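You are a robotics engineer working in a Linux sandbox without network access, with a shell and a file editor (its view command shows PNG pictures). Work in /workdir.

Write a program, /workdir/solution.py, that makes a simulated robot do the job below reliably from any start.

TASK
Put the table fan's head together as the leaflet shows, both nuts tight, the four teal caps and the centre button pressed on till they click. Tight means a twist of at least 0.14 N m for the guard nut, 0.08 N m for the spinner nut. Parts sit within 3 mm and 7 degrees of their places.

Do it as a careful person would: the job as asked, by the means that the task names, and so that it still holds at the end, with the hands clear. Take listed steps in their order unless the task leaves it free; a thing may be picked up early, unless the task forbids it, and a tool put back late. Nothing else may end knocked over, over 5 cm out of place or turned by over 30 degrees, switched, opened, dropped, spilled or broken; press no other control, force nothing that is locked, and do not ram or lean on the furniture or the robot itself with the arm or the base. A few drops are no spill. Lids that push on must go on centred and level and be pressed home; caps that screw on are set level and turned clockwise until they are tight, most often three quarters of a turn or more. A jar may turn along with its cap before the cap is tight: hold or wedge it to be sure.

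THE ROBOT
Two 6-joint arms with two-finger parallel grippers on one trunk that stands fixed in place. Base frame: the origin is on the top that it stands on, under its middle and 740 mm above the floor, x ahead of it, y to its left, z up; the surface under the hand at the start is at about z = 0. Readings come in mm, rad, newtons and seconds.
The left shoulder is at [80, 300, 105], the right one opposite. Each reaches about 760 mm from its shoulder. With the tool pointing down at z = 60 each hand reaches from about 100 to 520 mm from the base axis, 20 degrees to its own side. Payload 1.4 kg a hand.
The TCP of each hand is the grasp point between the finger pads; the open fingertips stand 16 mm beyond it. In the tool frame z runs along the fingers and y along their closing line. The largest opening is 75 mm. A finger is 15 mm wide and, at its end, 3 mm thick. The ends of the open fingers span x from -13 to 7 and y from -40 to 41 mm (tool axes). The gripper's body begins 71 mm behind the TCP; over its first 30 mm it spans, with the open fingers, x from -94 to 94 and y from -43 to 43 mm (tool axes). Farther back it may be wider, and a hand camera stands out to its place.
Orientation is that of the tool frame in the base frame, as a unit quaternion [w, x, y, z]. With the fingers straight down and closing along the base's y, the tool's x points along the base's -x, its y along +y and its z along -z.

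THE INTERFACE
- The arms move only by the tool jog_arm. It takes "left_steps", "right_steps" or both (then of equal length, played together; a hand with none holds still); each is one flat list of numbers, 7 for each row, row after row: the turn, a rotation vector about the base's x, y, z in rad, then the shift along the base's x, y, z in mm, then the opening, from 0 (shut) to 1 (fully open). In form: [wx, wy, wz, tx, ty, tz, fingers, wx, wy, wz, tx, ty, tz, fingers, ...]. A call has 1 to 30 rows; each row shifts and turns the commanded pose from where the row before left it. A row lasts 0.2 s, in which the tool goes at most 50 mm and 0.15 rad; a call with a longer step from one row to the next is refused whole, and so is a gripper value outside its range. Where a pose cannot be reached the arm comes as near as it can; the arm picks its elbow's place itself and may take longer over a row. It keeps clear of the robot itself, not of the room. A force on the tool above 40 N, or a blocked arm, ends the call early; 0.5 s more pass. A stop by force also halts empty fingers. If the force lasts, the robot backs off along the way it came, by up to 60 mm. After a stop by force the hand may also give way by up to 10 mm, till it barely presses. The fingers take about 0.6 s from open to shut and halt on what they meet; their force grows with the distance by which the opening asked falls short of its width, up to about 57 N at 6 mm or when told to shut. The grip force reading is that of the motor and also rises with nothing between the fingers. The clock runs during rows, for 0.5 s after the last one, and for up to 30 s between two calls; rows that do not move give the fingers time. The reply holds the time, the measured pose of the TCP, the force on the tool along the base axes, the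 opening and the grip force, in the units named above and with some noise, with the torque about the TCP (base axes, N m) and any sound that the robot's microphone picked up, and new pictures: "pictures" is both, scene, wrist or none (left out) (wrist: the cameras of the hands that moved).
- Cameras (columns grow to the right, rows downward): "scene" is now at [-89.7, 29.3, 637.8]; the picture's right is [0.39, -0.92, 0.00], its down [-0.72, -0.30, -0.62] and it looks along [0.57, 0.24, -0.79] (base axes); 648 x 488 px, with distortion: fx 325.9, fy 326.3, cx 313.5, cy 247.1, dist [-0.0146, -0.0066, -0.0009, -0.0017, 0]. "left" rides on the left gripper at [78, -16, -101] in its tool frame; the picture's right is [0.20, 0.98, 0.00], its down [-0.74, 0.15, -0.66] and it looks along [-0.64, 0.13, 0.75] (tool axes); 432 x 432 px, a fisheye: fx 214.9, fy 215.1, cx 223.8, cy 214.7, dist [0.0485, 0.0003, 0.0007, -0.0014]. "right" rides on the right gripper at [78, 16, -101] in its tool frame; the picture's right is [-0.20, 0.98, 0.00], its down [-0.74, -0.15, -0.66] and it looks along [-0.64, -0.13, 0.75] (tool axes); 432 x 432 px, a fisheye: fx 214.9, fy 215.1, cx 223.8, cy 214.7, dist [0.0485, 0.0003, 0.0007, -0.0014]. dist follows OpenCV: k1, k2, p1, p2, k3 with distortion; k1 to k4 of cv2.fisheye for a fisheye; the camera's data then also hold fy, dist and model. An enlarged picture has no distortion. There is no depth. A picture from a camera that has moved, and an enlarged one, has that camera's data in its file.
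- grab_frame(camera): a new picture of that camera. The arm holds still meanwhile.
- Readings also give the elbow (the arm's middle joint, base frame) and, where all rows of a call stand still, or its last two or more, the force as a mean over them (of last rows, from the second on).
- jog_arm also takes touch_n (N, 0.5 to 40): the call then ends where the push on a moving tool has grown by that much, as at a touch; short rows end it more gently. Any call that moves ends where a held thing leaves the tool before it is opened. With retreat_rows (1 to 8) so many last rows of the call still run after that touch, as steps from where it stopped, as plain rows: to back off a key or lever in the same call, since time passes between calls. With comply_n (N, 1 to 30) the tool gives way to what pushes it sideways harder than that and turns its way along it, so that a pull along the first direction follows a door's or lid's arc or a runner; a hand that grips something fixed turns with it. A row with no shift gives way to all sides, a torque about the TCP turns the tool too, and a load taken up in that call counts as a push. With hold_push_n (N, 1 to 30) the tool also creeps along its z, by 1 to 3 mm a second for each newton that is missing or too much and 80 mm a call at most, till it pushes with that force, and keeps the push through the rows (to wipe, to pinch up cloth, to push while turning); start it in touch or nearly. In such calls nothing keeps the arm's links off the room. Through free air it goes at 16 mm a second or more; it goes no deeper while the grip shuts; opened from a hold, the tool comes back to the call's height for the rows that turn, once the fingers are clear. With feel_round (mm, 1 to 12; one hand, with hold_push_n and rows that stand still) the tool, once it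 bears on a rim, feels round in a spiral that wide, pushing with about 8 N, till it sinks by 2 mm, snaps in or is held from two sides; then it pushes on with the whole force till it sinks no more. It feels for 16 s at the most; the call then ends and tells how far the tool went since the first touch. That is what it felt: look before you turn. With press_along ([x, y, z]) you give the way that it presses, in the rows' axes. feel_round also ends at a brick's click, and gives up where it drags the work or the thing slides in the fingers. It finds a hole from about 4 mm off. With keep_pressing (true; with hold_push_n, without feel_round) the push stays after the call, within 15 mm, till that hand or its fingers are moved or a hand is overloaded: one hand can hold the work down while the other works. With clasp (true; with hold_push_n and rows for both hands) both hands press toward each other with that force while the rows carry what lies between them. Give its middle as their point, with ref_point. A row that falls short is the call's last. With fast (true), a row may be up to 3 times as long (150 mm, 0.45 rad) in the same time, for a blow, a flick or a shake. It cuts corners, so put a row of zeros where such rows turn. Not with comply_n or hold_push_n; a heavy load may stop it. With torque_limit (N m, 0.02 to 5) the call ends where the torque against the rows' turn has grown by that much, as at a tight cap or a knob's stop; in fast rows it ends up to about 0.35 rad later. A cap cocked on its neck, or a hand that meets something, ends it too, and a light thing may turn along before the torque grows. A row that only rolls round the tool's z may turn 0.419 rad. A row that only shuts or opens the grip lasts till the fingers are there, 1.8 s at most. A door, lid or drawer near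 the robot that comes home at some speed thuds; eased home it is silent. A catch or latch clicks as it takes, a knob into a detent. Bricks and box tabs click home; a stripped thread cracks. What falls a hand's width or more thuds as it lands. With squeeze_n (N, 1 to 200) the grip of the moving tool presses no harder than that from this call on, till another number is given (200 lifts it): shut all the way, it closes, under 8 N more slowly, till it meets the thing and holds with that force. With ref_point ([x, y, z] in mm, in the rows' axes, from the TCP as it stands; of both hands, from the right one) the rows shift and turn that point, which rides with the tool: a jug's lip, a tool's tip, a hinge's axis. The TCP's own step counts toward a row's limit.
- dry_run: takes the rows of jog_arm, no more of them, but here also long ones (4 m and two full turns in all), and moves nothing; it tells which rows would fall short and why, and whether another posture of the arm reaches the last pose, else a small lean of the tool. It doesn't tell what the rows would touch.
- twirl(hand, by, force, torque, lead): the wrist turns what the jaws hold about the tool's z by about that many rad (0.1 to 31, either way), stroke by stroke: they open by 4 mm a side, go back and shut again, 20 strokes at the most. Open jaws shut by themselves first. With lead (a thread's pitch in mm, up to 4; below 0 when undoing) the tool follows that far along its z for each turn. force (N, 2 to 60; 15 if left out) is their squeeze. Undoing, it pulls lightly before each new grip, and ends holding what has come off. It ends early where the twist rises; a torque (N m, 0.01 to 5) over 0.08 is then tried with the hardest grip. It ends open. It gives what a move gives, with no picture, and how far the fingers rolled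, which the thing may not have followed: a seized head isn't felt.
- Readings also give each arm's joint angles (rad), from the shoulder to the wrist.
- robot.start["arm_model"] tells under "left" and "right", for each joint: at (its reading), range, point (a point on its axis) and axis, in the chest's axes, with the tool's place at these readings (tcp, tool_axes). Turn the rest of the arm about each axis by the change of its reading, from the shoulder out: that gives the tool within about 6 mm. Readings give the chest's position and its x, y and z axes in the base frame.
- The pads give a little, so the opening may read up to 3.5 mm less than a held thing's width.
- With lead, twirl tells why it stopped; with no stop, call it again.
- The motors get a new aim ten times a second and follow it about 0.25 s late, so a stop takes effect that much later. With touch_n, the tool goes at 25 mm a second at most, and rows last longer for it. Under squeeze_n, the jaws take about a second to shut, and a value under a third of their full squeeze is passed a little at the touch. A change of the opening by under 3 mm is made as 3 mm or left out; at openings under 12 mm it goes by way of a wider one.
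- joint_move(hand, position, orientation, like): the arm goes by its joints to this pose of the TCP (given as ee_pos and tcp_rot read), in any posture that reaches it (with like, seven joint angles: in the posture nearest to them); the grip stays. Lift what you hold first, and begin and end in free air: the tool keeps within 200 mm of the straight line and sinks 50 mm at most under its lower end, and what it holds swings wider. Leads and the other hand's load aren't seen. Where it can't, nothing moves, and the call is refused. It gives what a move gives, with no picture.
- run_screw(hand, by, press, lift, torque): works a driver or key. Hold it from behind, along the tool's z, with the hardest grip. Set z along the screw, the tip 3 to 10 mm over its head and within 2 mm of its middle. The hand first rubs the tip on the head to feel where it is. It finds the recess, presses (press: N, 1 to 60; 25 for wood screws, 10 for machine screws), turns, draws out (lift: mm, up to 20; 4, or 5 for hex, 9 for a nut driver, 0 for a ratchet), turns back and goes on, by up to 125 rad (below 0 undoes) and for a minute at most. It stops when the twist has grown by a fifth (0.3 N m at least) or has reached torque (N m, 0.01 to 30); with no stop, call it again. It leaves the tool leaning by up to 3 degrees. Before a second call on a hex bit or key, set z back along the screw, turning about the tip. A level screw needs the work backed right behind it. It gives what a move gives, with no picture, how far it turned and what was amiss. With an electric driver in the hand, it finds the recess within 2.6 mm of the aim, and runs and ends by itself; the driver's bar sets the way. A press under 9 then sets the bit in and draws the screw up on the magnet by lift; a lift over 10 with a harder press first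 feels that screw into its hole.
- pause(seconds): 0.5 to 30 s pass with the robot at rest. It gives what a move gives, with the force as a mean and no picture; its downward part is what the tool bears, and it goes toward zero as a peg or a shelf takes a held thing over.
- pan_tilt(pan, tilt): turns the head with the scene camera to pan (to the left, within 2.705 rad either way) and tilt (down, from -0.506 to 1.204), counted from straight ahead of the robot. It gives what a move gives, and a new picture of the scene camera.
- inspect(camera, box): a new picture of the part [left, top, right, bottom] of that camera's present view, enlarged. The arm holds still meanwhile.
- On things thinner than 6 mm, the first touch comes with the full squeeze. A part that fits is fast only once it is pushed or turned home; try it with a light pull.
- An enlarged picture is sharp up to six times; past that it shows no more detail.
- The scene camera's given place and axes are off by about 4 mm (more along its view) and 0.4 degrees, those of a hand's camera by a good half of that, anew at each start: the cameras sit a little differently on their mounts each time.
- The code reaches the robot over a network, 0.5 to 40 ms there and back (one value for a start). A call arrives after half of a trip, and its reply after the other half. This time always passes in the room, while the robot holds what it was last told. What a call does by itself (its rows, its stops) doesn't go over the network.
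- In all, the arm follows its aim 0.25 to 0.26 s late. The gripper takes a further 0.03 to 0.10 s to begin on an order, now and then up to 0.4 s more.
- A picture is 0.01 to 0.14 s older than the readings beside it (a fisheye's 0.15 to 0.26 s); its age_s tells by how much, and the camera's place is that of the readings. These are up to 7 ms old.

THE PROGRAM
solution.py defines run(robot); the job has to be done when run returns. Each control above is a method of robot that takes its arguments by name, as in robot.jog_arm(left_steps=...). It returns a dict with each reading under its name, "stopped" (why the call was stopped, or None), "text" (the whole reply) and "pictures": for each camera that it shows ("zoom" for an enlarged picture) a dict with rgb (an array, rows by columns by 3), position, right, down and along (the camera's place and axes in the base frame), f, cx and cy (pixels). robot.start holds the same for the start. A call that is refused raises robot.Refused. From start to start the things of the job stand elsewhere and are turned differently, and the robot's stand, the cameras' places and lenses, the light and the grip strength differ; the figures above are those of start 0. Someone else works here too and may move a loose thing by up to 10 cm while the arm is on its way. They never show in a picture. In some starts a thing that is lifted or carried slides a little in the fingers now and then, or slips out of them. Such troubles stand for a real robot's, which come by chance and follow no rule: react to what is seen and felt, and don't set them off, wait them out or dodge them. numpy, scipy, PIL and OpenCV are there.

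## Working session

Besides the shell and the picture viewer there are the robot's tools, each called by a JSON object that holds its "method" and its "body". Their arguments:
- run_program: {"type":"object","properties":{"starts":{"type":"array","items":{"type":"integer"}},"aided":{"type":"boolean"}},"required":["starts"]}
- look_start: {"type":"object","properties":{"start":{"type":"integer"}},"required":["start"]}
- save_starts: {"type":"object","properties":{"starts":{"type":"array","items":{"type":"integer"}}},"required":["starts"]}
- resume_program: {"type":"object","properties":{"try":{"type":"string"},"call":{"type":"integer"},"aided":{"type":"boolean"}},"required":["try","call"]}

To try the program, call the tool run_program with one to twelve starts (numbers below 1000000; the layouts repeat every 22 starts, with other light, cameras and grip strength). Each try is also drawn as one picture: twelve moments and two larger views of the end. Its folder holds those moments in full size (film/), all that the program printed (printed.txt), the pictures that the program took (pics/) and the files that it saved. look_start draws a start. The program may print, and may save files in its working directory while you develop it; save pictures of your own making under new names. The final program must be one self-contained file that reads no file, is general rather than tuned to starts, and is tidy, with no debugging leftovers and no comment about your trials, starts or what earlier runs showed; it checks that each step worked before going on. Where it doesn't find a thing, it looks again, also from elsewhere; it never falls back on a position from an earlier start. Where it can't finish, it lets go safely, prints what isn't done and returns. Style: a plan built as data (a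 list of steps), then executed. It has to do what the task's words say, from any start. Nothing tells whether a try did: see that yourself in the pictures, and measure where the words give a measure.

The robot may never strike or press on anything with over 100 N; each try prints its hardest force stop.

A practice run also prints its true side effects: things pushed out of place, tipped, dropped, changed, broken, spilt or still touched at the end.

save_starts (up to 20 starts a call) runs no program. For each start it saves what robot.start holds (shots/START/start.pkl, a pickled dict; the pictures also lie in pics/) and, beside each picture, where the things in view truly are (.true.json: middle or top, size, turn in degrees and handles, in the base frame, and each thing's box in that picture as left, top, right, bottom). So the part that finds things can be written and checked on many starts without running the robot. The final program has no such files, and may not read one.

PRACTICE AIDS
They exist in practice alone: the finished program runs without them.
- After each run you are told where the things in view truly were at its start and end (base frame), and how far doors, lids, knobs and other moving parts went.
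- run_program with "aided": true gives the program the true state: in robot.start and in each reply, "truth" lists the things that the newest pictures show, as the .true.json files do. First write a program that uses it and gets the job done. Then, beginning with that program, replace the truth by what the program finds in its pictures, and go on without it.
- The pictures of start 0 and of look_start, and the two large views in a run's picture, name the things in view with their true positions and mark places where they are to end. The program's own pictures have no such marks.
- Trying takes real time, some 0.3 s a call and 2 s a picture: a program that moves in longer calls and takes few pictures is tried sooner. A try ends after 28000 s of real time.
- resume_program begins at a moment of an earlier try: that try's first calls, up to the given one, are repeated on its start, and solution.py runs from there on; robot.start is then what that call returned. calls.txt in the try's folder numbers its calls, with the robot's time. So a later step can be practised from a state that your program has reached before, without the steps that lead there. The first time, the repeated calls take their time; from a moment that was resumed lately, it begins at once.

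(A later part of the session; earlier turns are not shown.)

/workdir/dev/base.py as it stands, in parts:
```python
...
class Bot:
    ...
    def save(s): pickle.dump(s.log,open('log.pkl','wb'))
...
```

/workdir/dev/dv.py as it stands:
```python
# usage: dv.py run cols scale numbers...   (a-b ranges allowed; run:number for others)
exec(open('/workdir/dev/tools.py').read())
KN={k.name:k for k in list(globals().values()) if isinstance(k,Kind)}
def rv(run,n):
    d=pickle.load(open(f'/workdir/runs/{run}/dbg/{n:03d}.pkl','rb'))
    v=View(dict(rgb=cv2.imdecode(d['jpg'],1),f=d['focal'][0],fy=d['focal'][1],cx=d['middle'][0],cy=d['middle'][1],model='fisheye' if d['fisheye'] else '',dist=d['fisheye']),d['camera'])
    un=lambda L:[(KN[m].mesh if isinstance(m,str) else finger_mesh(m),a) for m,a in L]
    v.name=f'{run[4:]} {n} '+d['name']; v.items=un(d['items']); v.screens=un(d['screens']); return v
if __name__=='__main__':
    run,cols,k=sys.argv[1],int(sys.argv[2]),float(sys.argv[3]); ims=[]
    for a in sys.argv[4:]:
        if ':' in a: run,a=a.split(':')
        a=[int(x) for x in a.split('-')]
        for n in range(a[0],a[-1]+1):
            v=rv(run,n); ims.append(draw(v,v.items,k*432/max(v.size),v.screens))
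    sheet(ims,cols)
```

```bash
cd /workdir; cat runs/063_start20/log.txt | grep -v "\['stops so far" | cut -c1-200; cat > dev/scn.py <<'EOF'
# usage: scn.py run  -> appends scene zooms under pics/m.png
import sys,glob,json
from PIL import Image
m=Image.open('/workdir/pics/m.png'); run=sys.argv[1]
fs=[f for f in sorted(glob.glob(f'/workdir/runs/{run}/pics/*_zoom.png')) if json.load(open(f[:-3]+'json'))['position'][2]>500][-3:]
W=Image.new('RGB',(max(1500,m.width),m.height+413)); W.paste(m,(0,0))
for k,f in enumerate(fs): W.paste(Image.open(f).convert('RGB').resize((500,413)),(500*k,m.height))
W.save('/workdir/pics/m.png')
EOF
python dev/dv.py 063_start20 4 0.85 2-9; python dev/scn.py 063_start20
```

```text
[0] pull [-140.76 64.91 -0.00]
[1]  held 0.64 [1.27 -0.09 0.25 -0.06 -0.48 0.18] 4.6
[1]  open t106 tip [571.91 195.16 84.65] az-17.3 lean56.6 w27.6 g0.0 F [-0.29 -0.41 -0.26] M [-0.01 -0.01 0.02]
[2] spot rear guard 0.51 [638.01 146.75 11.00]
[3]  lying rear guard 0.39 505 [637.24 144.66 22.76] [-0.77 -2.09 11.76 14.81 14.82 20.26]
[3] spot rear guard 0.38 [620.00 144.00 11.00]
[4]  lying rear guard 0.26 577 [608.84 144.96 31.30] [-11.16 0.96 20.30 14.98 3.99 39.73]
[4] spot rear guard 0.59 [798.00 72.00 11.00]
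[5]  lying rear guard 0.12 512 [771.18 101.44 5.16] [-26.82 29.44 -5.84 -11.08 4.83 -41.66]
[6] spot rear guard 0.51 [638.01 146.75 11.00]
[7]  lying rear guard 0.38 313 [625.99 128.96 18.24] [-12.03 -17.79 7.24 11.53 15.22 -39.80]
[7] spot rear guard 0.41 [618.00 142.00 11.00]
[8]  lying rear guard 0.37 366 [616.94 148.70 27.49] [-1.06 6.70 16.49 14.27 4.97 52.57]
[8] spot rear guard 0.31 [664.00 156.00 11.00]
[9]  lying rear guard 0.26 465 [670.93 130.99 7.60] [6.93 -25.01 -3.40 4.94 16.56 -55.10]
[10] spot rear guard 0.51 [638.01 146.75 11.00]
[11]  lying rear guard 0.39 460 [646.69 147.94 17.87] [8.67 1.19 6.87 13.41 15.75 18.67]
[11] spot rear guard 0.40 [612.00 136.00 11.00]
[12]  lying rear guard 0.26 490 [613.34 140.92 25.30] [1.34 4.92 14.30 12.41 7.17 -3.25]
[12] spot rear guard 0.35 [636.00 178.00 11.00]
[13]  lying rear guard 0.29 379 [636.90 159.57 16.97] [0.90 -18.43 5.97 11.74 17.83 12.67]
[14] spot rear guard 0.51 [638.01 146.75 11.00]
[15]  lying rear guard 0.29 452 [661.98 113.82 1.35] [23.97 -32.94 -9.65 4.16 14.50 -58.33]
[15] spot rear guard 0.40 [622.00 146.00 11.00]
[16]  lying rear guard 0.34 439 [621.12 134.17 26.11] [-0.88 -11.83 15.11 19.56 7.68 34.61]
[16] spot rear guard 0.59 [800.00 72.00 11.00]
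[17]  lying rear guard 0.11 592 [769.72 101.79 3.61] [-30.28 29.79 -7.39 12.31 5.76 -43.89]
[18] spot rear guard 0.51 [638.01 146.75 11.00]
[19]  lying rear guard 0.39 66 [667.36 131.51 14.49] [29.35 -15.25 3.49 20.25 3.74 19.56]
[20] spot rear guard 0.51 [638.01 146.75 11.00]
[21]  lying rear guard 0.35 400 [667.69 133.41 13.31] [29.67 -13.35 2.31 16.75 20.93 13.99]
[22] spot rear guard 0.51 [638.01 146.75 11.00]
[23]  lying rear guard 0.51 71 [629.31 137.12 9.89] [-8.71 -9.64 -1.11 -3.93 13.77 -35.67]
[23] aside guard nut [469.83 190.25 11.69] [472.00 270.00 11.00]
[23] way merit 34.9 [-44.98 30.00] elbow 1.78 [469.83 190.25 15.19]
[25]  lying guard nut 0.59 369 [470.58 191.32 11.06] [0.75 1.08 -0.63 -0.12 0.13 0.23]
[27]  lying guard nut 0.54 495 [470.85 191.38 10.60] [0.27 0.06 -0.46 -0.26 0.11 -0.19]
[27]  down t151 tip [471.43 191.26 14.75] az-44.9 lean30.2 w52.9 g0.2 F [0.00 -0.70 0.50] M [-0.01 0.02 -0.01]
[27]  shut t152 tip [471.10 191.59 13.98] az-44.9 lean30.1 w38.4 g26.2 F [-0.39 0.04 0.71] M [0.02 0.04 0.00]
[28]  held 0.53 [0.87 -0.36 0.44 -0.35 -0.56 0.29] 38.4
[28] bring [-4.15 29.48] [0.07 0.30 1.90 0.42 1.54 -0.00]
[29]  held 0.47 [1.08 0.34 -0.55 0.14 -0.23 0.41] 38.4
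[29]  put t162 tip [468.56 269.12 14.27] az-4.8 lean29.2 w38.4 g26.5 F [0.00 0.00 2.80] M [0.08 -0.04 -0.01]
[29]  open t163 tip [467.34 269.63 12.31] az-4.8 lean28.7 w52.4 g0.1 F [-0.24 -0.21 0.33] M [-0.01 -0.02 0.01]
[31]  lying guard nut 0.60 441 [469.34 269.21 12.72] [-1.09 -0.22 1.96 -0.07 -0.80 -0.69]
[31] aside cap [416.12 162.04 11.79] [370.00 162.00 11.00]
[31] way merit 36.0 [-21.17 33.00] elbow 2.09 [416.12 162.04 21.19]
[32]  lying cap 0.95 172 [416.91 162.57 11.88] [0.79 0.53 0.10 -0.02 -0.15 0.00]
[33]  lying cap 0.96 207 [417.46 163.60 11.71] [0.55 1.03 -0.17 0.07 -0.06 1.18]
[33]  down t177 tip [417.56 163.43 20.79] az-21.2 lean33.1 w24.8 g0.1 F [-0.50 0.00 0.20] M [-0.01 -0.01 0.02]
[33]  shut t179 tip [417.69 163.25 20.48] az-21.2 lean33.3 w13.8 g20.6 F [0.02 0.02 0.79] M [0.02 0.02 0.04]
[34]  held 0.92 [-0.29 -0.58 0.21 -1.22 0.28 0.07] 13.8
[34] bring [-23.99 33.11] [0.43 -0.01 2.26 0.31 1.56 -0.00]
[35]  held 0.94 [-0.20 0.09 0.13 -0.03 -0.01 -0.27] 13.8
[35]  put t187 tip [370.72 162.10 20.45] az-23.9 lean33.3 w13.8 g21.3 F [-0.70 0.00 1.50] M [-0.02 0.07 -0.02]
[35]  open t188 tip [370.81 162.41 20.46] az-23.9 lean33.3 w20.9 g0.1 F [-0.28 0.08 0.73] M [-0.06 0.03 0.04]
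[36]  lying cap 0.95 206 [370.20 161.59 13.65] [0.14 -0.57 1.64 0.04 0.04 0.13]
[36] == put the rear guard on call 223 t189 wall127 cpu20
[36] way merit 32.9 [-1.99 33.00] elbow 0.88 [624.30 226.63 49.76]
[37]  lying rear guard 0.23 473 [636.82 137.28 12.87] [7.52 0.17 2.98 -1.13 -1.61 0.57]
[38] spot rear guard 0.51 [629.31 137.12 11.00]
[39]  lying rear guard 0.19 443 [636.69 173.69 14.67] [7.38 36.57 3.67 -13.86 17.25 -14.98]
[39] spot rear guard 0.38 [622.00 144.00 11.00]
[40]  lying rear guard 0.23 578 [612.28 143.90 28.15] [-9.72 -0.10 17.15 14.33 2.78 44.73]
[40] spot rear guard 0.32 [670.00 140.00 11.00]
[41]  lying rear guard 0.24 481 [675.19 135.77 2.53] [5.19 -4.23 -8.47 7.04 23.88 -30.04]
[42] spot rear guard 0.51 [629.31 137.12 11.00]
[43]  lying rear guard 0.42 261 [641.53 146.97 20.06] [12.22 9.86 9.06 6.99 18.19 -20.91]
[43] spot rear guard 0.39 [610.00 138.00 11.00]
[44]  lying rear guard 0.39 300 [622.56 129.59 21.73] [12.56 -8.41 10.73 18.94 7.29 26.25]
[44] spot rear guard 0.33 [660.00 160.00 11.00]
[45]  lying rear guard 0.29 436 [675.63 134.60 3.58] [15.63 -25.40 -7.42 15.58 18.86 17.74]
[46] spot rear guard 0.51 [629.31 137.12 11.00]
[47]  lying rear guard 0.42 442 [648.78 147.66 17.95] [19.47 10.55 6.95 14.38 15.59 17.80]
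[47] spot rear guard 0.39 [616.00 138.00 11.00]
[48]  lying rear guard 0.24 508 [614.75 142.41 26.44] [-1.25 4.41 15.44 12.53 7.42 -0.05]
[48] spot rear guard 0.35 [638.00 182.00 11.00]
[49]  lying rear guard 0.27 436 [640.31 161.97 15.01] [2.31 -20.03 4.01 7.18 8.02 12.31]
[50] spot rear guard 0.51 [629.31 137.12 11.00]
[51]  lying rear guard 0.67 457 [628.48 146.10 24.94] [-0.83 8.98 13.94 12.98 12.80 10.44]
[51] way merit 32.3 [-40.13 30.00] elbow 0.95 [565.69 187.30 88.09]
[52]  lying rear guard 0.67 488 [628.11 144.46 24.91] [-0.37 -1.64 -0.03 -0.09 0.09 -0.07]
[53]  lying rear guard 0.63 528 [628.02 144.34 25.04] [-0.09 -0.13 0.13 0.02 0.03 -0.00]
[53]  down t228 tip [565.33 185.41 87.46] az-40.4 lean29.9 w28.1 g0.1 F [0.10 0.40 0.60] M [-0.01 0.04 0.06]
[53]  shut t228 tip [565.59 185.35 87.55] az-40.3 lean29.9 w4.6 g52.6 F [1.12 0.30 0.32] M [0.03 0.06 0.02]
[54]  held 0.68 [-0.94 -0.65 -0.12 -0.07 0.38 -1.01] 4.6
[54] bring [-49.19 48.42] [0.17 0.03 1.96 0.43 1.05 -0.51]
[55]  held 0.64 [-0.08 -0.23 0.02 0.17 -0.16 0.22] 4.6
[56]  host 0.74 [-0.22 -1.48 0.60 0.09 -0.23 -0.08]
[56]  miss [3.11 2.12 6.80 0.22 0.39 0.63]
[57]  held 0.66 [-0.05 -0.07 -0.04 0.00 0.00 -0.00] 4.6
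[58]  host 0.76 [0.19 -1.30 0.94 -0.01 -0.28 -0.09]
[58]  miss [0.02 -0.96 3.14 -0.11 -0.32 0.21]
[59]  held 0.61 [-0.39 -0.44 -0.11 -0.05 0.14 -0.29] 4.6
[60]  host 0.71 [0.53 -0.07 0.62 -0.03 -0.27 0.10]
[60]  over [-1.30 -2.72 49.71] yaw -0.8 t243 tip [442.78 167.57 158.55] az-49.9 lean48.9 w4.6 g53.3 F [-0.20 -0.70 -1.20] M [0.06 0.04 0.03]
[61]  held 0.67 [-0.13 -0.16 -0.03 -0.03 0.05 -0.17] 4.6
[62]  host 0.65 [0.70 -0.02 0.84 -0.05 -0.19 0.18]
[62]  miss [-2.08 -1.64 9.01 -0.04 -0.32 -0.86]
[63]  held 0.66 [-0.37 0.10 0.06 -0.00 0.04 -0.24] 4.6
[64]  host 0.62 [0.39 -0.24 0.72 0.13 -0.16 0.07]
[64]  miss [0.59 -0.03 4.91 -0.27 -0.26 -0.27]
[65]  held 0.65 [-0.37 0.07 -0.04 0.01 0.06 -0.13] 4.6
[66]  host 0.66 [-0.22 -2.02 0.86 0.11 -0.14 -0.32]
[66]  miss [0.45 2.50 1.58 0.29 0.15 0.37]
[67]  held 0.67 [-0.00 -0.35 -0.03 0.01 0.01 -0.12] 4.6
[68]  host 0.67 [0.06 -1.30 0.68 0.09 -0.07 0.02]
[68]  miss [-0.36 -1.02 2.02 -0.01 -0.09 -0.28]
[69]  held 0.66 [-0.32 0.10 0.08 -0.05 0.01 -0.17] 4.6
[70]  host 0.66 [-0.64 -1.45 0.73 0.08 -0.03 -0.08]
[70]  over [-2.04 0.70 11.11] yaw -0.1 t266 tip [441.41 167.83 121.34] az-48.5 lean48.1 w4.6 g53.0 F [0.67 0.10 -0.25] M [0.01 0.04 0.04]
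[71]  held 0.60 [-0.01 0.02 -0.05 0.06 -0.01 -0.04] 4.6
[72]  host 0.64 [-0.08 -1.47 0.77 0.10 -0.10 -0.00]
[72]  miss [-1.20 -0.58 8.17 0.01 0.10 -0.33]
[73]  held 0.61 [-0.26 -0.12 -0.03 -0.00 0.05 -0.17] 4.6
[74]  host 0.65 [-0.26 -1.34 1.03 -0.03 -0.15 -0.06]
[74]  miss [0.07 -0.68 2.88 0.11 0.09 -0.18]
[75]  held 0.64 [-0.37 -0.48 -0.09 0.03 0.02 -0.29] 4.6
[76]  host 0.67 [-0.01 -0.73 1.00 0.04 -0.08 0.13]
[76]  miss [-0.89 -0.77 2.28 -0.07 -0.13 -0.49]
[77]  held 0.61 [-0.15 -0.08 -0.07 0.05 0.00 -0.11] 4.6
[78]  host 0.60 [-0.05 -1.04 0.90 0.05 -0.08 -0.03]
[78]  miss [-0.10 0.08 1.26 -0.02 0.08 -0.02]
[79]  held 0.70 [-0.27 -0.53 -0.03 -0.03 0.02 -0.32] 4.6
[80]  host 0.59 [-0.08 -1.16 0.65 0.12 -0.11 0.03]
[80]  over [-0.80 0.20 2.27] yaw -0.2 t294 tip [442.90 167.98 111.83] az-47.7 lean48.7 w4.6 g52.5 F [-0.55 -0.04 -0.34] M [0.03 0.03 -0.02]
[80]   feel [-0.14 0.58 0.24] aside [2.20 0.00] drift [0.00 0.00] yaw -0.1 [0.60 -0.60 0.00]
[80]   feel [-0.38 0.66 0.73] aside [-2.17 1.03] drift [0.04 -0.17] yaw 2.0 [1.80 -0.40 0.20]
[80]   feel [0.48 2.03 0.45] aside [1.65 -2.01] drift [0.16 -0.37] yaw -0.7 [-1.50 0.80 -0.90]
[80]   feel [0.36 2.27 0.87] aside [-0.68 2.72] drift [0.01 -0.98] yaw -1.1 [-0.10 0.50 0.00]
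[80]   feel [0.59 1.51 0.86] aside [-0.58 -2.94] drift [-0.09 -1.66] yaw 3.2 [0.20 1.70 1.80]
[80]   feel [0.82 2.70 0.64] aside [1.90 2.57] drift [-0.27 -2.11] yaw 0.4 [-1.30 0.50 -0.50]
[80]   feel [-0.09 0.70 1.13] aside [-3.00 -1.61] drift [-0.52 -2.92] yaw -1.3 [-1.20 0.10 -1.90]
[80]   feel [0.96 0.93 0.30] aside [3.60 0.18] drift [-0.49 -3.13] yaw 1.8 [-2.70 3.50 1.40]
[80]   feel [0.05 1.56 0.62] aside [-3.51 1.45] drift [-0.78 -3.41] yaw 1.8 [1.90 -0.70 0.00]
[80]   feel [0.01 0.56 0.27] aside [2.69 -2.96] drift [-0.79 -3.88] yaw -1.4 [0.20 2.60 1.50]
[81]  held 0.61 [-0.99 -1.25 0.28 -0.07 -0.23 -1.30] 4.6
[82]  host 0.58 [-0.93 -2.27 0.77 0.04 0.01 -0.26]
[82]  over [-0.25 0.33 0.43] yaw -2.4 t315 tip [445.24 169.10 111.14] az-48.8 lean47.8 w4.6 g53.1 F [0.20 2.60 1.50] M [-0.02 0.01 0.03]
[82]  open t318 tip [445.47 169.51 111.64] az-48.8 lean47.9 w27.6 g0.1 F [-0.51 0.07 -0.08] M [0.00 0.01 0.02]
[84]  host 0.61 [-0.44 -1.41 0.82 0.07 -0.09 0.12]
[84]  on rear guard 0.60 [-0.33 0.46 0.40] tilt 0.0 yaw -2.4
[84] !! []
```

View /workdir/pics/m.png

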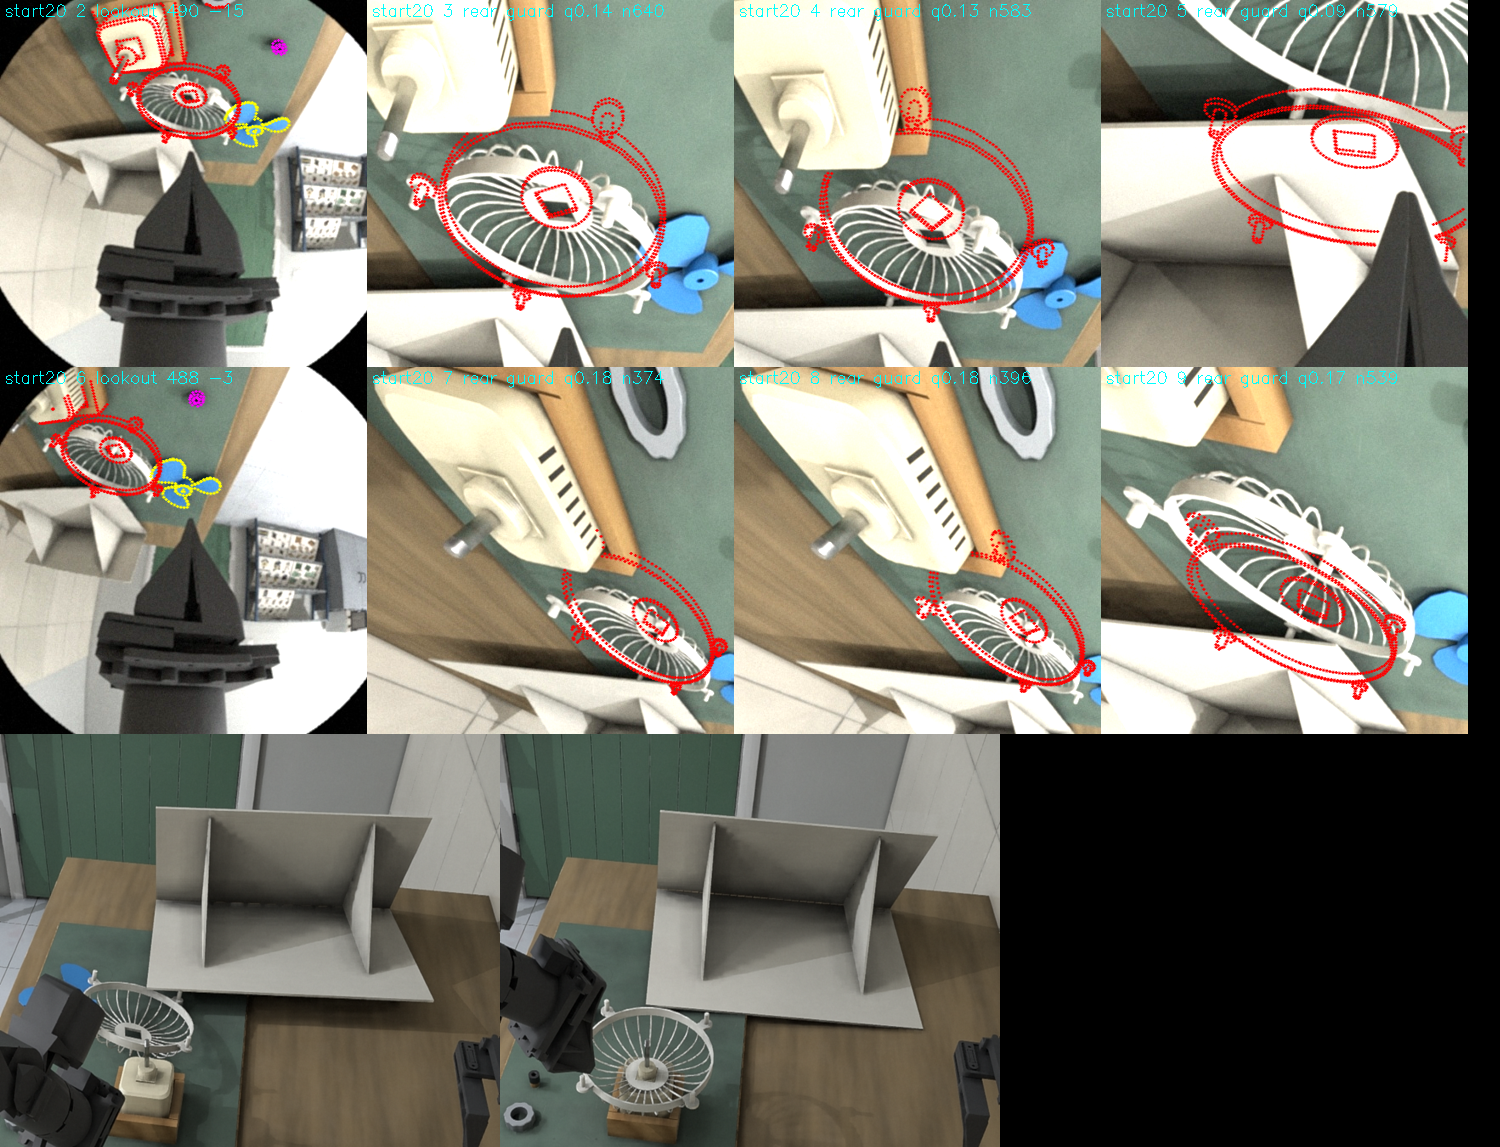

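```bash
cd /workdir/dev; wc -l [a-n]_*.py; cat h_find.py
```

```text
    99 a_geom.py
    87 b_mesh.py
   236 c_view.py
   120 d_parts.py
   133 e_arm.py
   180 f_hand.py
   119 g_room.py
   105 g_spot.py
   207 h_bench.py
   141 h_find.py
   397 i_grip.py
   312 j_fit.py
    64 n_plan.py
  2200 total


# ---------------------------------------------------------------- finding the parts

COUNTS = {REAR_GUARD: 1, FRONT_GUARD: 1, PROPELLER: 1, GUARD_NUT: 1, BUTTON: 1, SPINNER_NUT: 1, CAP: 4, STAND: 1, SPACER: 1}
LOOKOUTS = [(490, -8), (340, -20), (200, -50), (170, -12)]
SPARE_LOOKOUTS = [(340, 2), (470, -22), (420, -35), (270, -35), (180, -70), (180, 15), (490, 3)]
CALIBRATION_STANCES = [(-110, 100, 165, 0, 25), (-10, 0, 160, 0, 35), (0, 0, 145, 40, 35), (0, 0, 145, -40, 35), (0, 0, 180, 0, 50),
                       (-45, 0, 130, 0, 18), (65, -15, 170, 15, 45), (-75, 40, 100, -30, 25), (-60, -50, 130, 35, 28)]
UNCALIBRATED = (10, 10, 10, 0.1, 0.1, 0.1)
DEPTHS = (0, -0.03, 0.03, -0.06, 0.06)


class Finder(Bench):
    """Finds the parts, and the arm's own errors."""

    def __init__(self, robot):
        super().__init__(robot)
        self.bare = np.zeros(GRID.shape[:2], bool)

    def all_of(self, kind):
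        return [part for part in self.parts if part.kind is kind]

    def charts(self, lookouts):
        """A chart from each lookout (distance from the arm's base, bearing in degrees) that the hand can get to."""
        hand = self.hand
        for distance, bearing in lookouts:
            distance = np.clip(distance, 170, 490)
            height, lean = (np.interp(distance, (170, 200, 340, 490), row) for row in ((150, 168, 168, 175), (5, 10, 10, 30)))
            hand.opening = 0.0
            try:
                self.travel(gripping(np.r_[self.arm.pivots[0, :2], height] + distance * heading(bearing * DEG), bearing * DEG, lean * DEG))
            except Trouble as trouble:
                say('lookout', distance, bearing, trouble)
                continue
            chart = Chart(hand.frame(), carry(hand.at, finger_mesh(hand.width).points).reshape(2, -1, 3))
            show(chart.view, [part.screen for part in self.parts], f'lookout {distance:.0f} {bearing:.0f}')
            yield chart

    def find_housing(self):
        for chart in self.charts([(300, -15)] + LOOKOUTS + SPARE_LOOKOUTS):
            for score, place in chart.spots(HOUSING, 3):
                part = Part(HOUSING, pose(place))
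                guesses = [at for start in deepened(part.at, chart.view.eye, DEPTHS) for at in turned(start, HOUSING, 12)]
                fit, _ = self.sight(part, 40, UNCALIBRATED, guesses)
                say('housing', f'{score:.2f} {fit.quality:.2f}', place, fit.at[:3, 3], yaw_of(fit.at) / DEG)
                if fit.quality > LOOKS[HOUSING].trusted:
                    part.at = upright(np.r_[fit.at[:2, 3], BOARD], yaw_of(fit.at))
                    self.housing, self.parts = part, [part]
                    return
        raise Trouble("the housing is not to be seen")

    def find_fingers(self):
        """Corrects the camera's mount by where the fingers show in its pictures; tells whether they did."""
        hand, mesh, sigma = self.hand, finger_mesh(self.hand.width), (3, 3, 3, 1e-5, 1e-5, 1e-5)
        tips = [carry(hand.at, [(x, side * (hand.width / 2 + 3), z) for x in (-20, 7) for z in (-20, 16)]) for side in (-1, 1)]
        both, *each = [hand.zoom(points) for points in (np.vstack(tips), *tips)]
        fit = locate(both, mesh, deepened(hand.at, both.eye, (0, -0.02, 0.02)), 6, sigma)
        fit = refine(each, mesh, fit.at, hand.at, sigma, reaches=(8, 6, 4, 3))
        for view in each: show(view, [(mesh, fit.at)], "fingers", fit)
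        say('fingers', f'{fit.quality:.2f}', gap(fit.at, hand.at)[:3])
        if fit.quality > 0.35:
            hand.mount = inverse(fit.at) @ both.camera
        return fit.quality > 0.35

    def calibrate(self):
        """Learns the arm's errors from the housing, seen in several postures."""
        hand, housing, fingers_found = self.hand, self.housing, False
        out, hand.opening = heading(self.arm.bearing(housing.place)), FULL_OPENING
        for along, beside, height, swing, lean in CALIBRATION_STANCES:
            point = housing.place + along * out + beside * np.cross(UP, out) + height * UP
            try:
                self.travel(gripping(point, self.arm.bearing(point) + swing * DEG, lean * DEG))
            except Trouble as trouble:
                say('stance', trouble)
                continue
            fingers_found = fingers_found or self.find_fingers()
            learnt = len(self.arm.sightings)
            guesses = deepened(housing.at, (hand.at @ hand.mount)[:3, 3], DEPTHS if learnt < 3 else (0,))
            fit, view = self.sight(housing, 6 if learnt >= 3 else 16 if learnt else 30, UNCALIBRATED, guesses)
            say(' cal', f'{fit.quality:.2f}', gap(fit.at, housing.at) * K6)
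            if fit.quality > 0.45:
                self.arm.learn(view.joints, view.read, fit, housing.at)
        if len(self.arm.sightings) < 6 or not fingers_found:
            raise Trouble("too few pictures show the housing and the fingers clearly")
        housing.at = self.arm.anchor() @ housing.at

    def is_taken(self, part):
        """Whether another known thing stands where this one is thought to be."""
        middle = part.ball[0][None]
        for other in self.others(part):
            if {part.kind, other.kind} not in ({BUTTON, STAND}, {SPACER, PEG}):
                rings = other.rings()
                rings = rings[rings[:, 4] < BOARD + 40] * [1, 1, 0, 1, 0, 1] + [0, 0, 0, 0, 0, 30]
                if clearance(middle, rings) < 0.6 * min(part.kind.radius, 20):
                    return True
        return False

    def recognise(self, part, chart, near=None):
        """Looks for the part in the chart, wherever no other known thing stands; tells whether it was found."""
        spots = chart.spots(part.kind)
        if near is not None:
            spots.append((0.51, np.r_[near[:2], BOARD]))
            spots.sort(key=lambda spot: np.linalg.norm(spot[1] - near) / 400 - spot[0])
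        tried = 0
        for score, place in spots:
            part.at = pose(place)
            if tried < 3 and not self.is_taken(part):
                tried += 1
                say('spot', part.kind.name, f'{score:.2f}', place)
                found = self.sight_lying(part, max(14 * part.fallen, 6 + 0.15 * part.kind.radius))
                if not found and score > 0.5 and part.kind in (BUTTON, CAP, SPINNER_NUT) and not part.fallen:
                    found = self.sight_fallen(part, 14, 0.1)
                if found and not self.is_taken(part):
                    return True
        return False

    def missing(self):
        return [kind for kind, count in COUNTS.items() if len(self.all_of(kind)) < count]

    def survey(self):
        """Finds all the parts, and the bare stretches of the board."""
        for number, chart in enumerate(self.charts(LOOKOUTS + SPARE_LOOKOUTS), 1):
            self.bare |= chart.bare > 0.5
            for kind in self.missing():
                while kind in self.missing() and self.recognise(part := Part(kind, np.eye(4)), chart):
                    self.parts.append(part)
            if number >= len(LOOKOUTS) and set(self.missing()) <= {STAND}:
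                return
        raise Trouble("not to be seen: " + ", ".join(kind.name for kind in self.missing() if kind is not STAND))

    def search(self, part):
        """Finds a part again that is not where it was."""
        last = part.at
        distance, bearing = np.linalg.norm((part.place - self.arm.pivots[0])[:2]), self.arm.bearing(part.place) / DEG
        nearby = [(distance - 30, bearing), (distance - 110, bearing + 12), (distance + 30, bearing - 12)]
        for chart in self.charts(nearby + LOOKOUTS + SPARE_LOOKOUTS):
            if self.recognise(part, chart, last[:3, 3]):
                return
            part.at = last
        raise Trouble(f"the {part.kind.name} is not to be seen")
```

```bash
cd /workdir/dev; cat h_bench.py
```

```text
# ---------------------------------------------------------------- looking and moving among the parts

FREE = 12.0
RESTING = (6, 6, 1.5, 0.01, 0.01, 0.3)
TIPPED = (8, 8, 5, 0.2, 0.2, 0.3)


class Bench:
    """The hand among the parts."""

    def __init__(self, robot):
        self.robot, self.hand, self.bulk = robot, Hand(robot), HandBulk()
        self.arm, self.parts, self.housing = self.hand.arm, [], None
        self.held, self.in_hand, self.came_from = None, None, None

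    def others(self, *left_out):
        return [part for part in self.parts if part is not self.held and part not in left_out]

    def moving_points(self):
        points = self.bulk.points(max(self.hand.opening, self.hand.width))
        if self.held:
            points = np.vstack([points, carry(self.in_hand, skin(self.held.kind.mesh, 9.0))])
        return points

    def room_along(self, path, points, rings):
        """The least clearance of the tool's points, from the rings and the board, on a path of joint readings."""
        least = 30.0
        for start, end in zip(path, path[1:]):
            count = 1 + int(np.abs(end - start) @ [50, 50, 35, 20, 15, 10])
            for k in range(count + 1):
                there = carry(self.arm.true_pose(start + (end - start) * k / count), points)
                least = min(least, clearance(there, rings), there[:, 2].min() - BOARD)
        return least

    def allowed(self, path):
        """Whether the robot agrees to the path of joint readings."""
        shares = np.arange(0, 1, 1 / np.clip(28 // len(path), 1, 4))
        stops = [start + (end - start) * share for start, end in zip(path, path[1:]) for share in shares] + [path[-1]] * 2
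        poses = [self.arm.read_pose(joints) for joints in stops]
        try:
            text = self.robot.dry_run(left_steps=self.hand.flat([gap(b, a) for a, b in zip(poses, poses[1:])]))["text"]
        except self.robot.Refused:
            return False
        return "fall short" not in text

    def raised(self, tool, joints, height):
        """Joint readings with the fingertips at least that high, leaning more or drawn back where need be."""
        tip = carry(tool, TIP)
        if tip[2] >= height:
            return joints
        for more, back in ((0, 0), (5, 0), (10, 0), (15, 10), (10, 30), (20, 30), (10, 60), (25, 60), (15, 100)):
            point = np.r_[tip[:2], height] - back * heading(self.arm.bearing(tip))
            found = self.arm.solve(pose(point, tool[:3, :3] @ turn([0, -more * DEG, 0])) @ pose(-TIP), joints, 0.02)
            if found is not None:
                return found
        return None

    def rise(self, by):
        """Lifts the empty fingers straight up."""
        hand = self.hand
        path = [self.raised(hand.at, hand.joints, hand.tip[2] + by * share) for share in (0.5, 1.0)]
        hand.drive([joints for joints in path if joints is not None], 10.0, after=0)

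    def arches(self, ends, points, rings, wanted):
        """Paths up, across and down between the ends, each with how far it falls short of the wanted clearance."""
        for height in (0, 60, 90, 120, 150, 175, 200, 230):
            up, down = (self.raised(self.arm.true_pose(joints), joints, height) for joints in ends)
            if up is not None and down is not None:
                legs = zip(([ends[0], up], [up, down], [down, ends[1]]), (wanted[0], FREE, wanted[1]))
                yield max((least - self.room_along(leg, points, rings)) / max(1.5, least - 3) for leg, least in legs), [ends[0], up, down, ends[1]]

    def detours(self, ends, points, rings, wanted):
        """Paths between the ends, found by random steps from both; once in the open, they stay there."""
        trees, dice = [[([joints], least)] for joints, least in zip(ends, wanted)], np.random.default_rng(0)
        for count in range(1200):
            tree, other = trees[count % 2], trees[1 - count % 2]
            path, least = max((tree[k] for k in dice.integers(len(tree), size=2)), key=lambda branch: branch[1])
            tool, step = self.arm.true_pose(path[-1]), dice.normal([0, 0, 1, 0, 0]) * dice.choice([0.4, 1.0]) * [30, 30, 25, 0.3, 0.1]
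            azimuth, lean = stance_of(tool) + step[3:]
            joints = self.arm.solve(gripping(carry(tool, TIP) + step[:3], azimuth, np.clip(lean, 0, 65 * DEG)), path[-1], 0.02)
            if joints is not None and self.room_along([path[-1], joints], points, rings) >= least:
                path, least = path + [joints], np.clip(self.room_along([joints, joints], points, rings) - 1, least, FREE)
                tree.append((path, least))
                rest, also = other[dice.integers(len(other))]
                if min(least, also) == FREE and self.room_along([joints, rest[-1]], points, rings) >= FREE:
                    yield self.shortened((path + rest[::-1])[::1 - 2 * (count % 2)], points, rings)

    def shortened(self, path, points, rings):
        """The path without those corners that can be cut freely."""
        short = path[:1]
        for corner, beyond in zip(path[1:], path[2:]):
            if self.room_along([short[-1], beyond], points, rings) < FREE:
                short.append(corner)
        return short + path[-1:]

    def travel(self, goal):
        """Takes the hand to the goal over, or else round, whatever stands between."""
        ends = [self.hand.here(), self.arm.solve(goal, self.arm.home, -0.2)]
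        if ends[1] is None:
            raise Trouble("a pose is out of reach")
        points, rings = self.moving_points(), rings_of(self.others())
        rooms = [self.room_along([joints, joints], points, rings) for joints in ends]
        wanted = [min(FREE, room - 0.2 * abs(room) - 0.3) for room in (rooms[0], max(rooms[1], -2.0))]

        def paths():
            arches = []
            for lack, path in self.arches(ends, points, rings, wanted):
                arches.append((-lack, path))
                if lack <= 0:
                    yield path
            say('detour', [round(float(way[0]), 2) for way in arches])
            yield from itertools.islice(self.detours(ends, points, rings, wanted), 5)
            say('tight travel')
            yield from (path for merit, path in best_first(arches) if -1 < merit < 0)

        path = next(filter(self.allowed, paths()), None)
        if path is None:
            raise Trouble("no free way for the hand")
        self.hand.trim(0.5)
        self.hand.drive(path[1:], 12.0 if len(path) > 4 else 22.0 if self.held else 35.0, after=0)
        self.hand.rest()
        self.hand.trim(0.4)

    def screens(self, part):
        """The fingers and the parts that may hide some of this one from the camera."""
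        eye, found = (self.hand.at @ self.hand.mount)[:3, 3], [self.hand.fingers()]
        middle, size = part.ball
        for other in self.parts:
            centre, radius = other.ball
            share = np.clip((centre - eye) @ (middle - eye) / np.sum((middle - eye) ** 2), 0, 1)
            if other is not part and np.linalg.norm(eye + share * (middle - eye) - centre) < radius + share * size:
                found.append(other.screen)
        return found

    def sight(self, part, reach, sigma, guesses=None, level=False, view=None):
        """Fits the part, from the guessed poses, to an enlarged picture of where it is expected."""
        mesh = part.kind.mesh
        view = view or self.hand.zoom(carry(part.at, mesh.points), reach + 2)
        if view is None:
            return Fit(part.at, np.zeros((6, 6)), 0.0, 0), None
        screens, fresh = self.screens(part), not view.edge_maps
        fit = locate(view, mesh, guesses or [part.at], reach, sigma, screens, level)
        if part.kind.wire and part.host is None:
            fit = by_wires(view, part.kind, fit, sigma, screens)
        if fresh or not part.fallen: show(view, [(mesh, fit.at)], part.kind.name, fit, screens)
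        return fit, view

    def sight_lying(self, part, reach):
        """Finds a loose part within reach of where it is thought to lie; tells whether it did."""
        if part.fallen and part.kind.radius < 30:
            return self.sight_fallen(part, max(reach, 8))
        kind, look = part.kind, LOOKS[part.kind]
        standing = not part.tipped and part.place[2] < BOARD + 20
        if not standing:
            fit, _ = self.sight(part, reach, TIPPED)
        else:
            eye, middle = (self.hand.at @ self.hand.mount)[:3, 3], part.ball[0]
            moves = [(middle - eye) * (BOARD + foot - part.place[2]) / (middle - eye)[2] for foot in look.feet]
            guesses = [at for move in moves for at in turned(shifted(part.at, move), kind, 12)]
            fit, view = self.sight(part, reach, RESTING, guesses, level=True)
            if kind.period and view:
                fit, _ = self.sight(part, 1, RESTING, turned(fit.at, kind, 3), level=True, view=view)
            if part.fallen and view and fit.quality < look.trusted:
                guesses = [fit.at @ pose(rot=turn(tilt * DEG * heading(way * DEG))) for tilt in (12, 24) for way in range(0, 360, 45)]
                (fit, _), standing = self.sight(part, 10, TIPPED, guesses, view=view), False
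        say(' lying', kind.name, f'{fit.quality:.2f}', fit.count, fit.at[:3, 3], gap(fit.at, part.at) * K6)
        if fit.quality < look.trusted or fit.count < 25:
            return False
        part.at = upright(fit.at[:3, 3], yaw_of(fit.at)) if standing else fit.at
        return True

    def sight_fallen(self, part, reach, doubt=0.0):
        """Finds a small part that may lie in any way within reach of its place; tells whether it did."""
        kind, middle, view, fits = part.kind, part.ball[0], None, []
        for tilt in (0, 25, 45, 65, 90, 115, 135, 180)[:5 if kind in (SPACER, GUARD_NUT) else None]:
            axes = [turn(heading(way) * tilt * DEG) for way in np.arange(16 if tilt % 180 else 1) * 22.5 * DEG]
            guesses = [at for rot in axes for at in turned(lying(kind, middle, rot), kind, 4)]
            fit, view = self.sight(part, reach, TIPPED, guesses, level=True, view=view)
            fits.append(fit)
        fit = max(fits, key=lambda found: found.count * (found.quality - 0.33) * (1 + 0.08 * found.at[:3, 2] @ part.at[:3, 2]))
        say(' fallen', kind.name, [f'{tilt_of(f.at) / DEG:.0f}:{f.quality:.2f}' for f in fits], fit.count, fit.at[:3, 3])
        if view: show(view, [(kind.mesh, fit.at)], 'fallen ' + kind.name, fit, self.screens(part))
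        if fit.quality < LOOKS[kind].trusted + doubt or fit.count < 25 or not LOOKS[kind].has_hue(view, carry(fit.at, kind.mesh.points)):
            return False
        at = fit.at
        if kind in (SPACER, GUARD_NUT) and at[2, 2] < 0:
            at = at @ pose(kind.height * UP, turn([math.pi, 0, 0]))
        part.at = at if tilt_of(at) > 10 * DEG else upright(at[:3, 3], yaw_of(at))
        return True


def best_first(ways):
    """Those pairs of a merit and a way that have a merit, sorted by it."""
    return sorted((way for way in ways if way[0] is not None), key=lambda way: -way[0])


def turned(at, kind, step):
    """The pose at all turns that look different, so close that the part's rim goes about step mm from one to the next."""
    count = math.ceil(kind.period * kind.radius / step) if kind.period else 1
    return [at @ upright((0, 0, 0), wrap(k / count, 1) * (kind.period or 0)) for k in range(count)]


def deepened(at, eye, shares):
    """The pose at several distances along the line of sight."""
    return [shifted(at, (at[:3, 3] - eye) * share) for share in shares]
```

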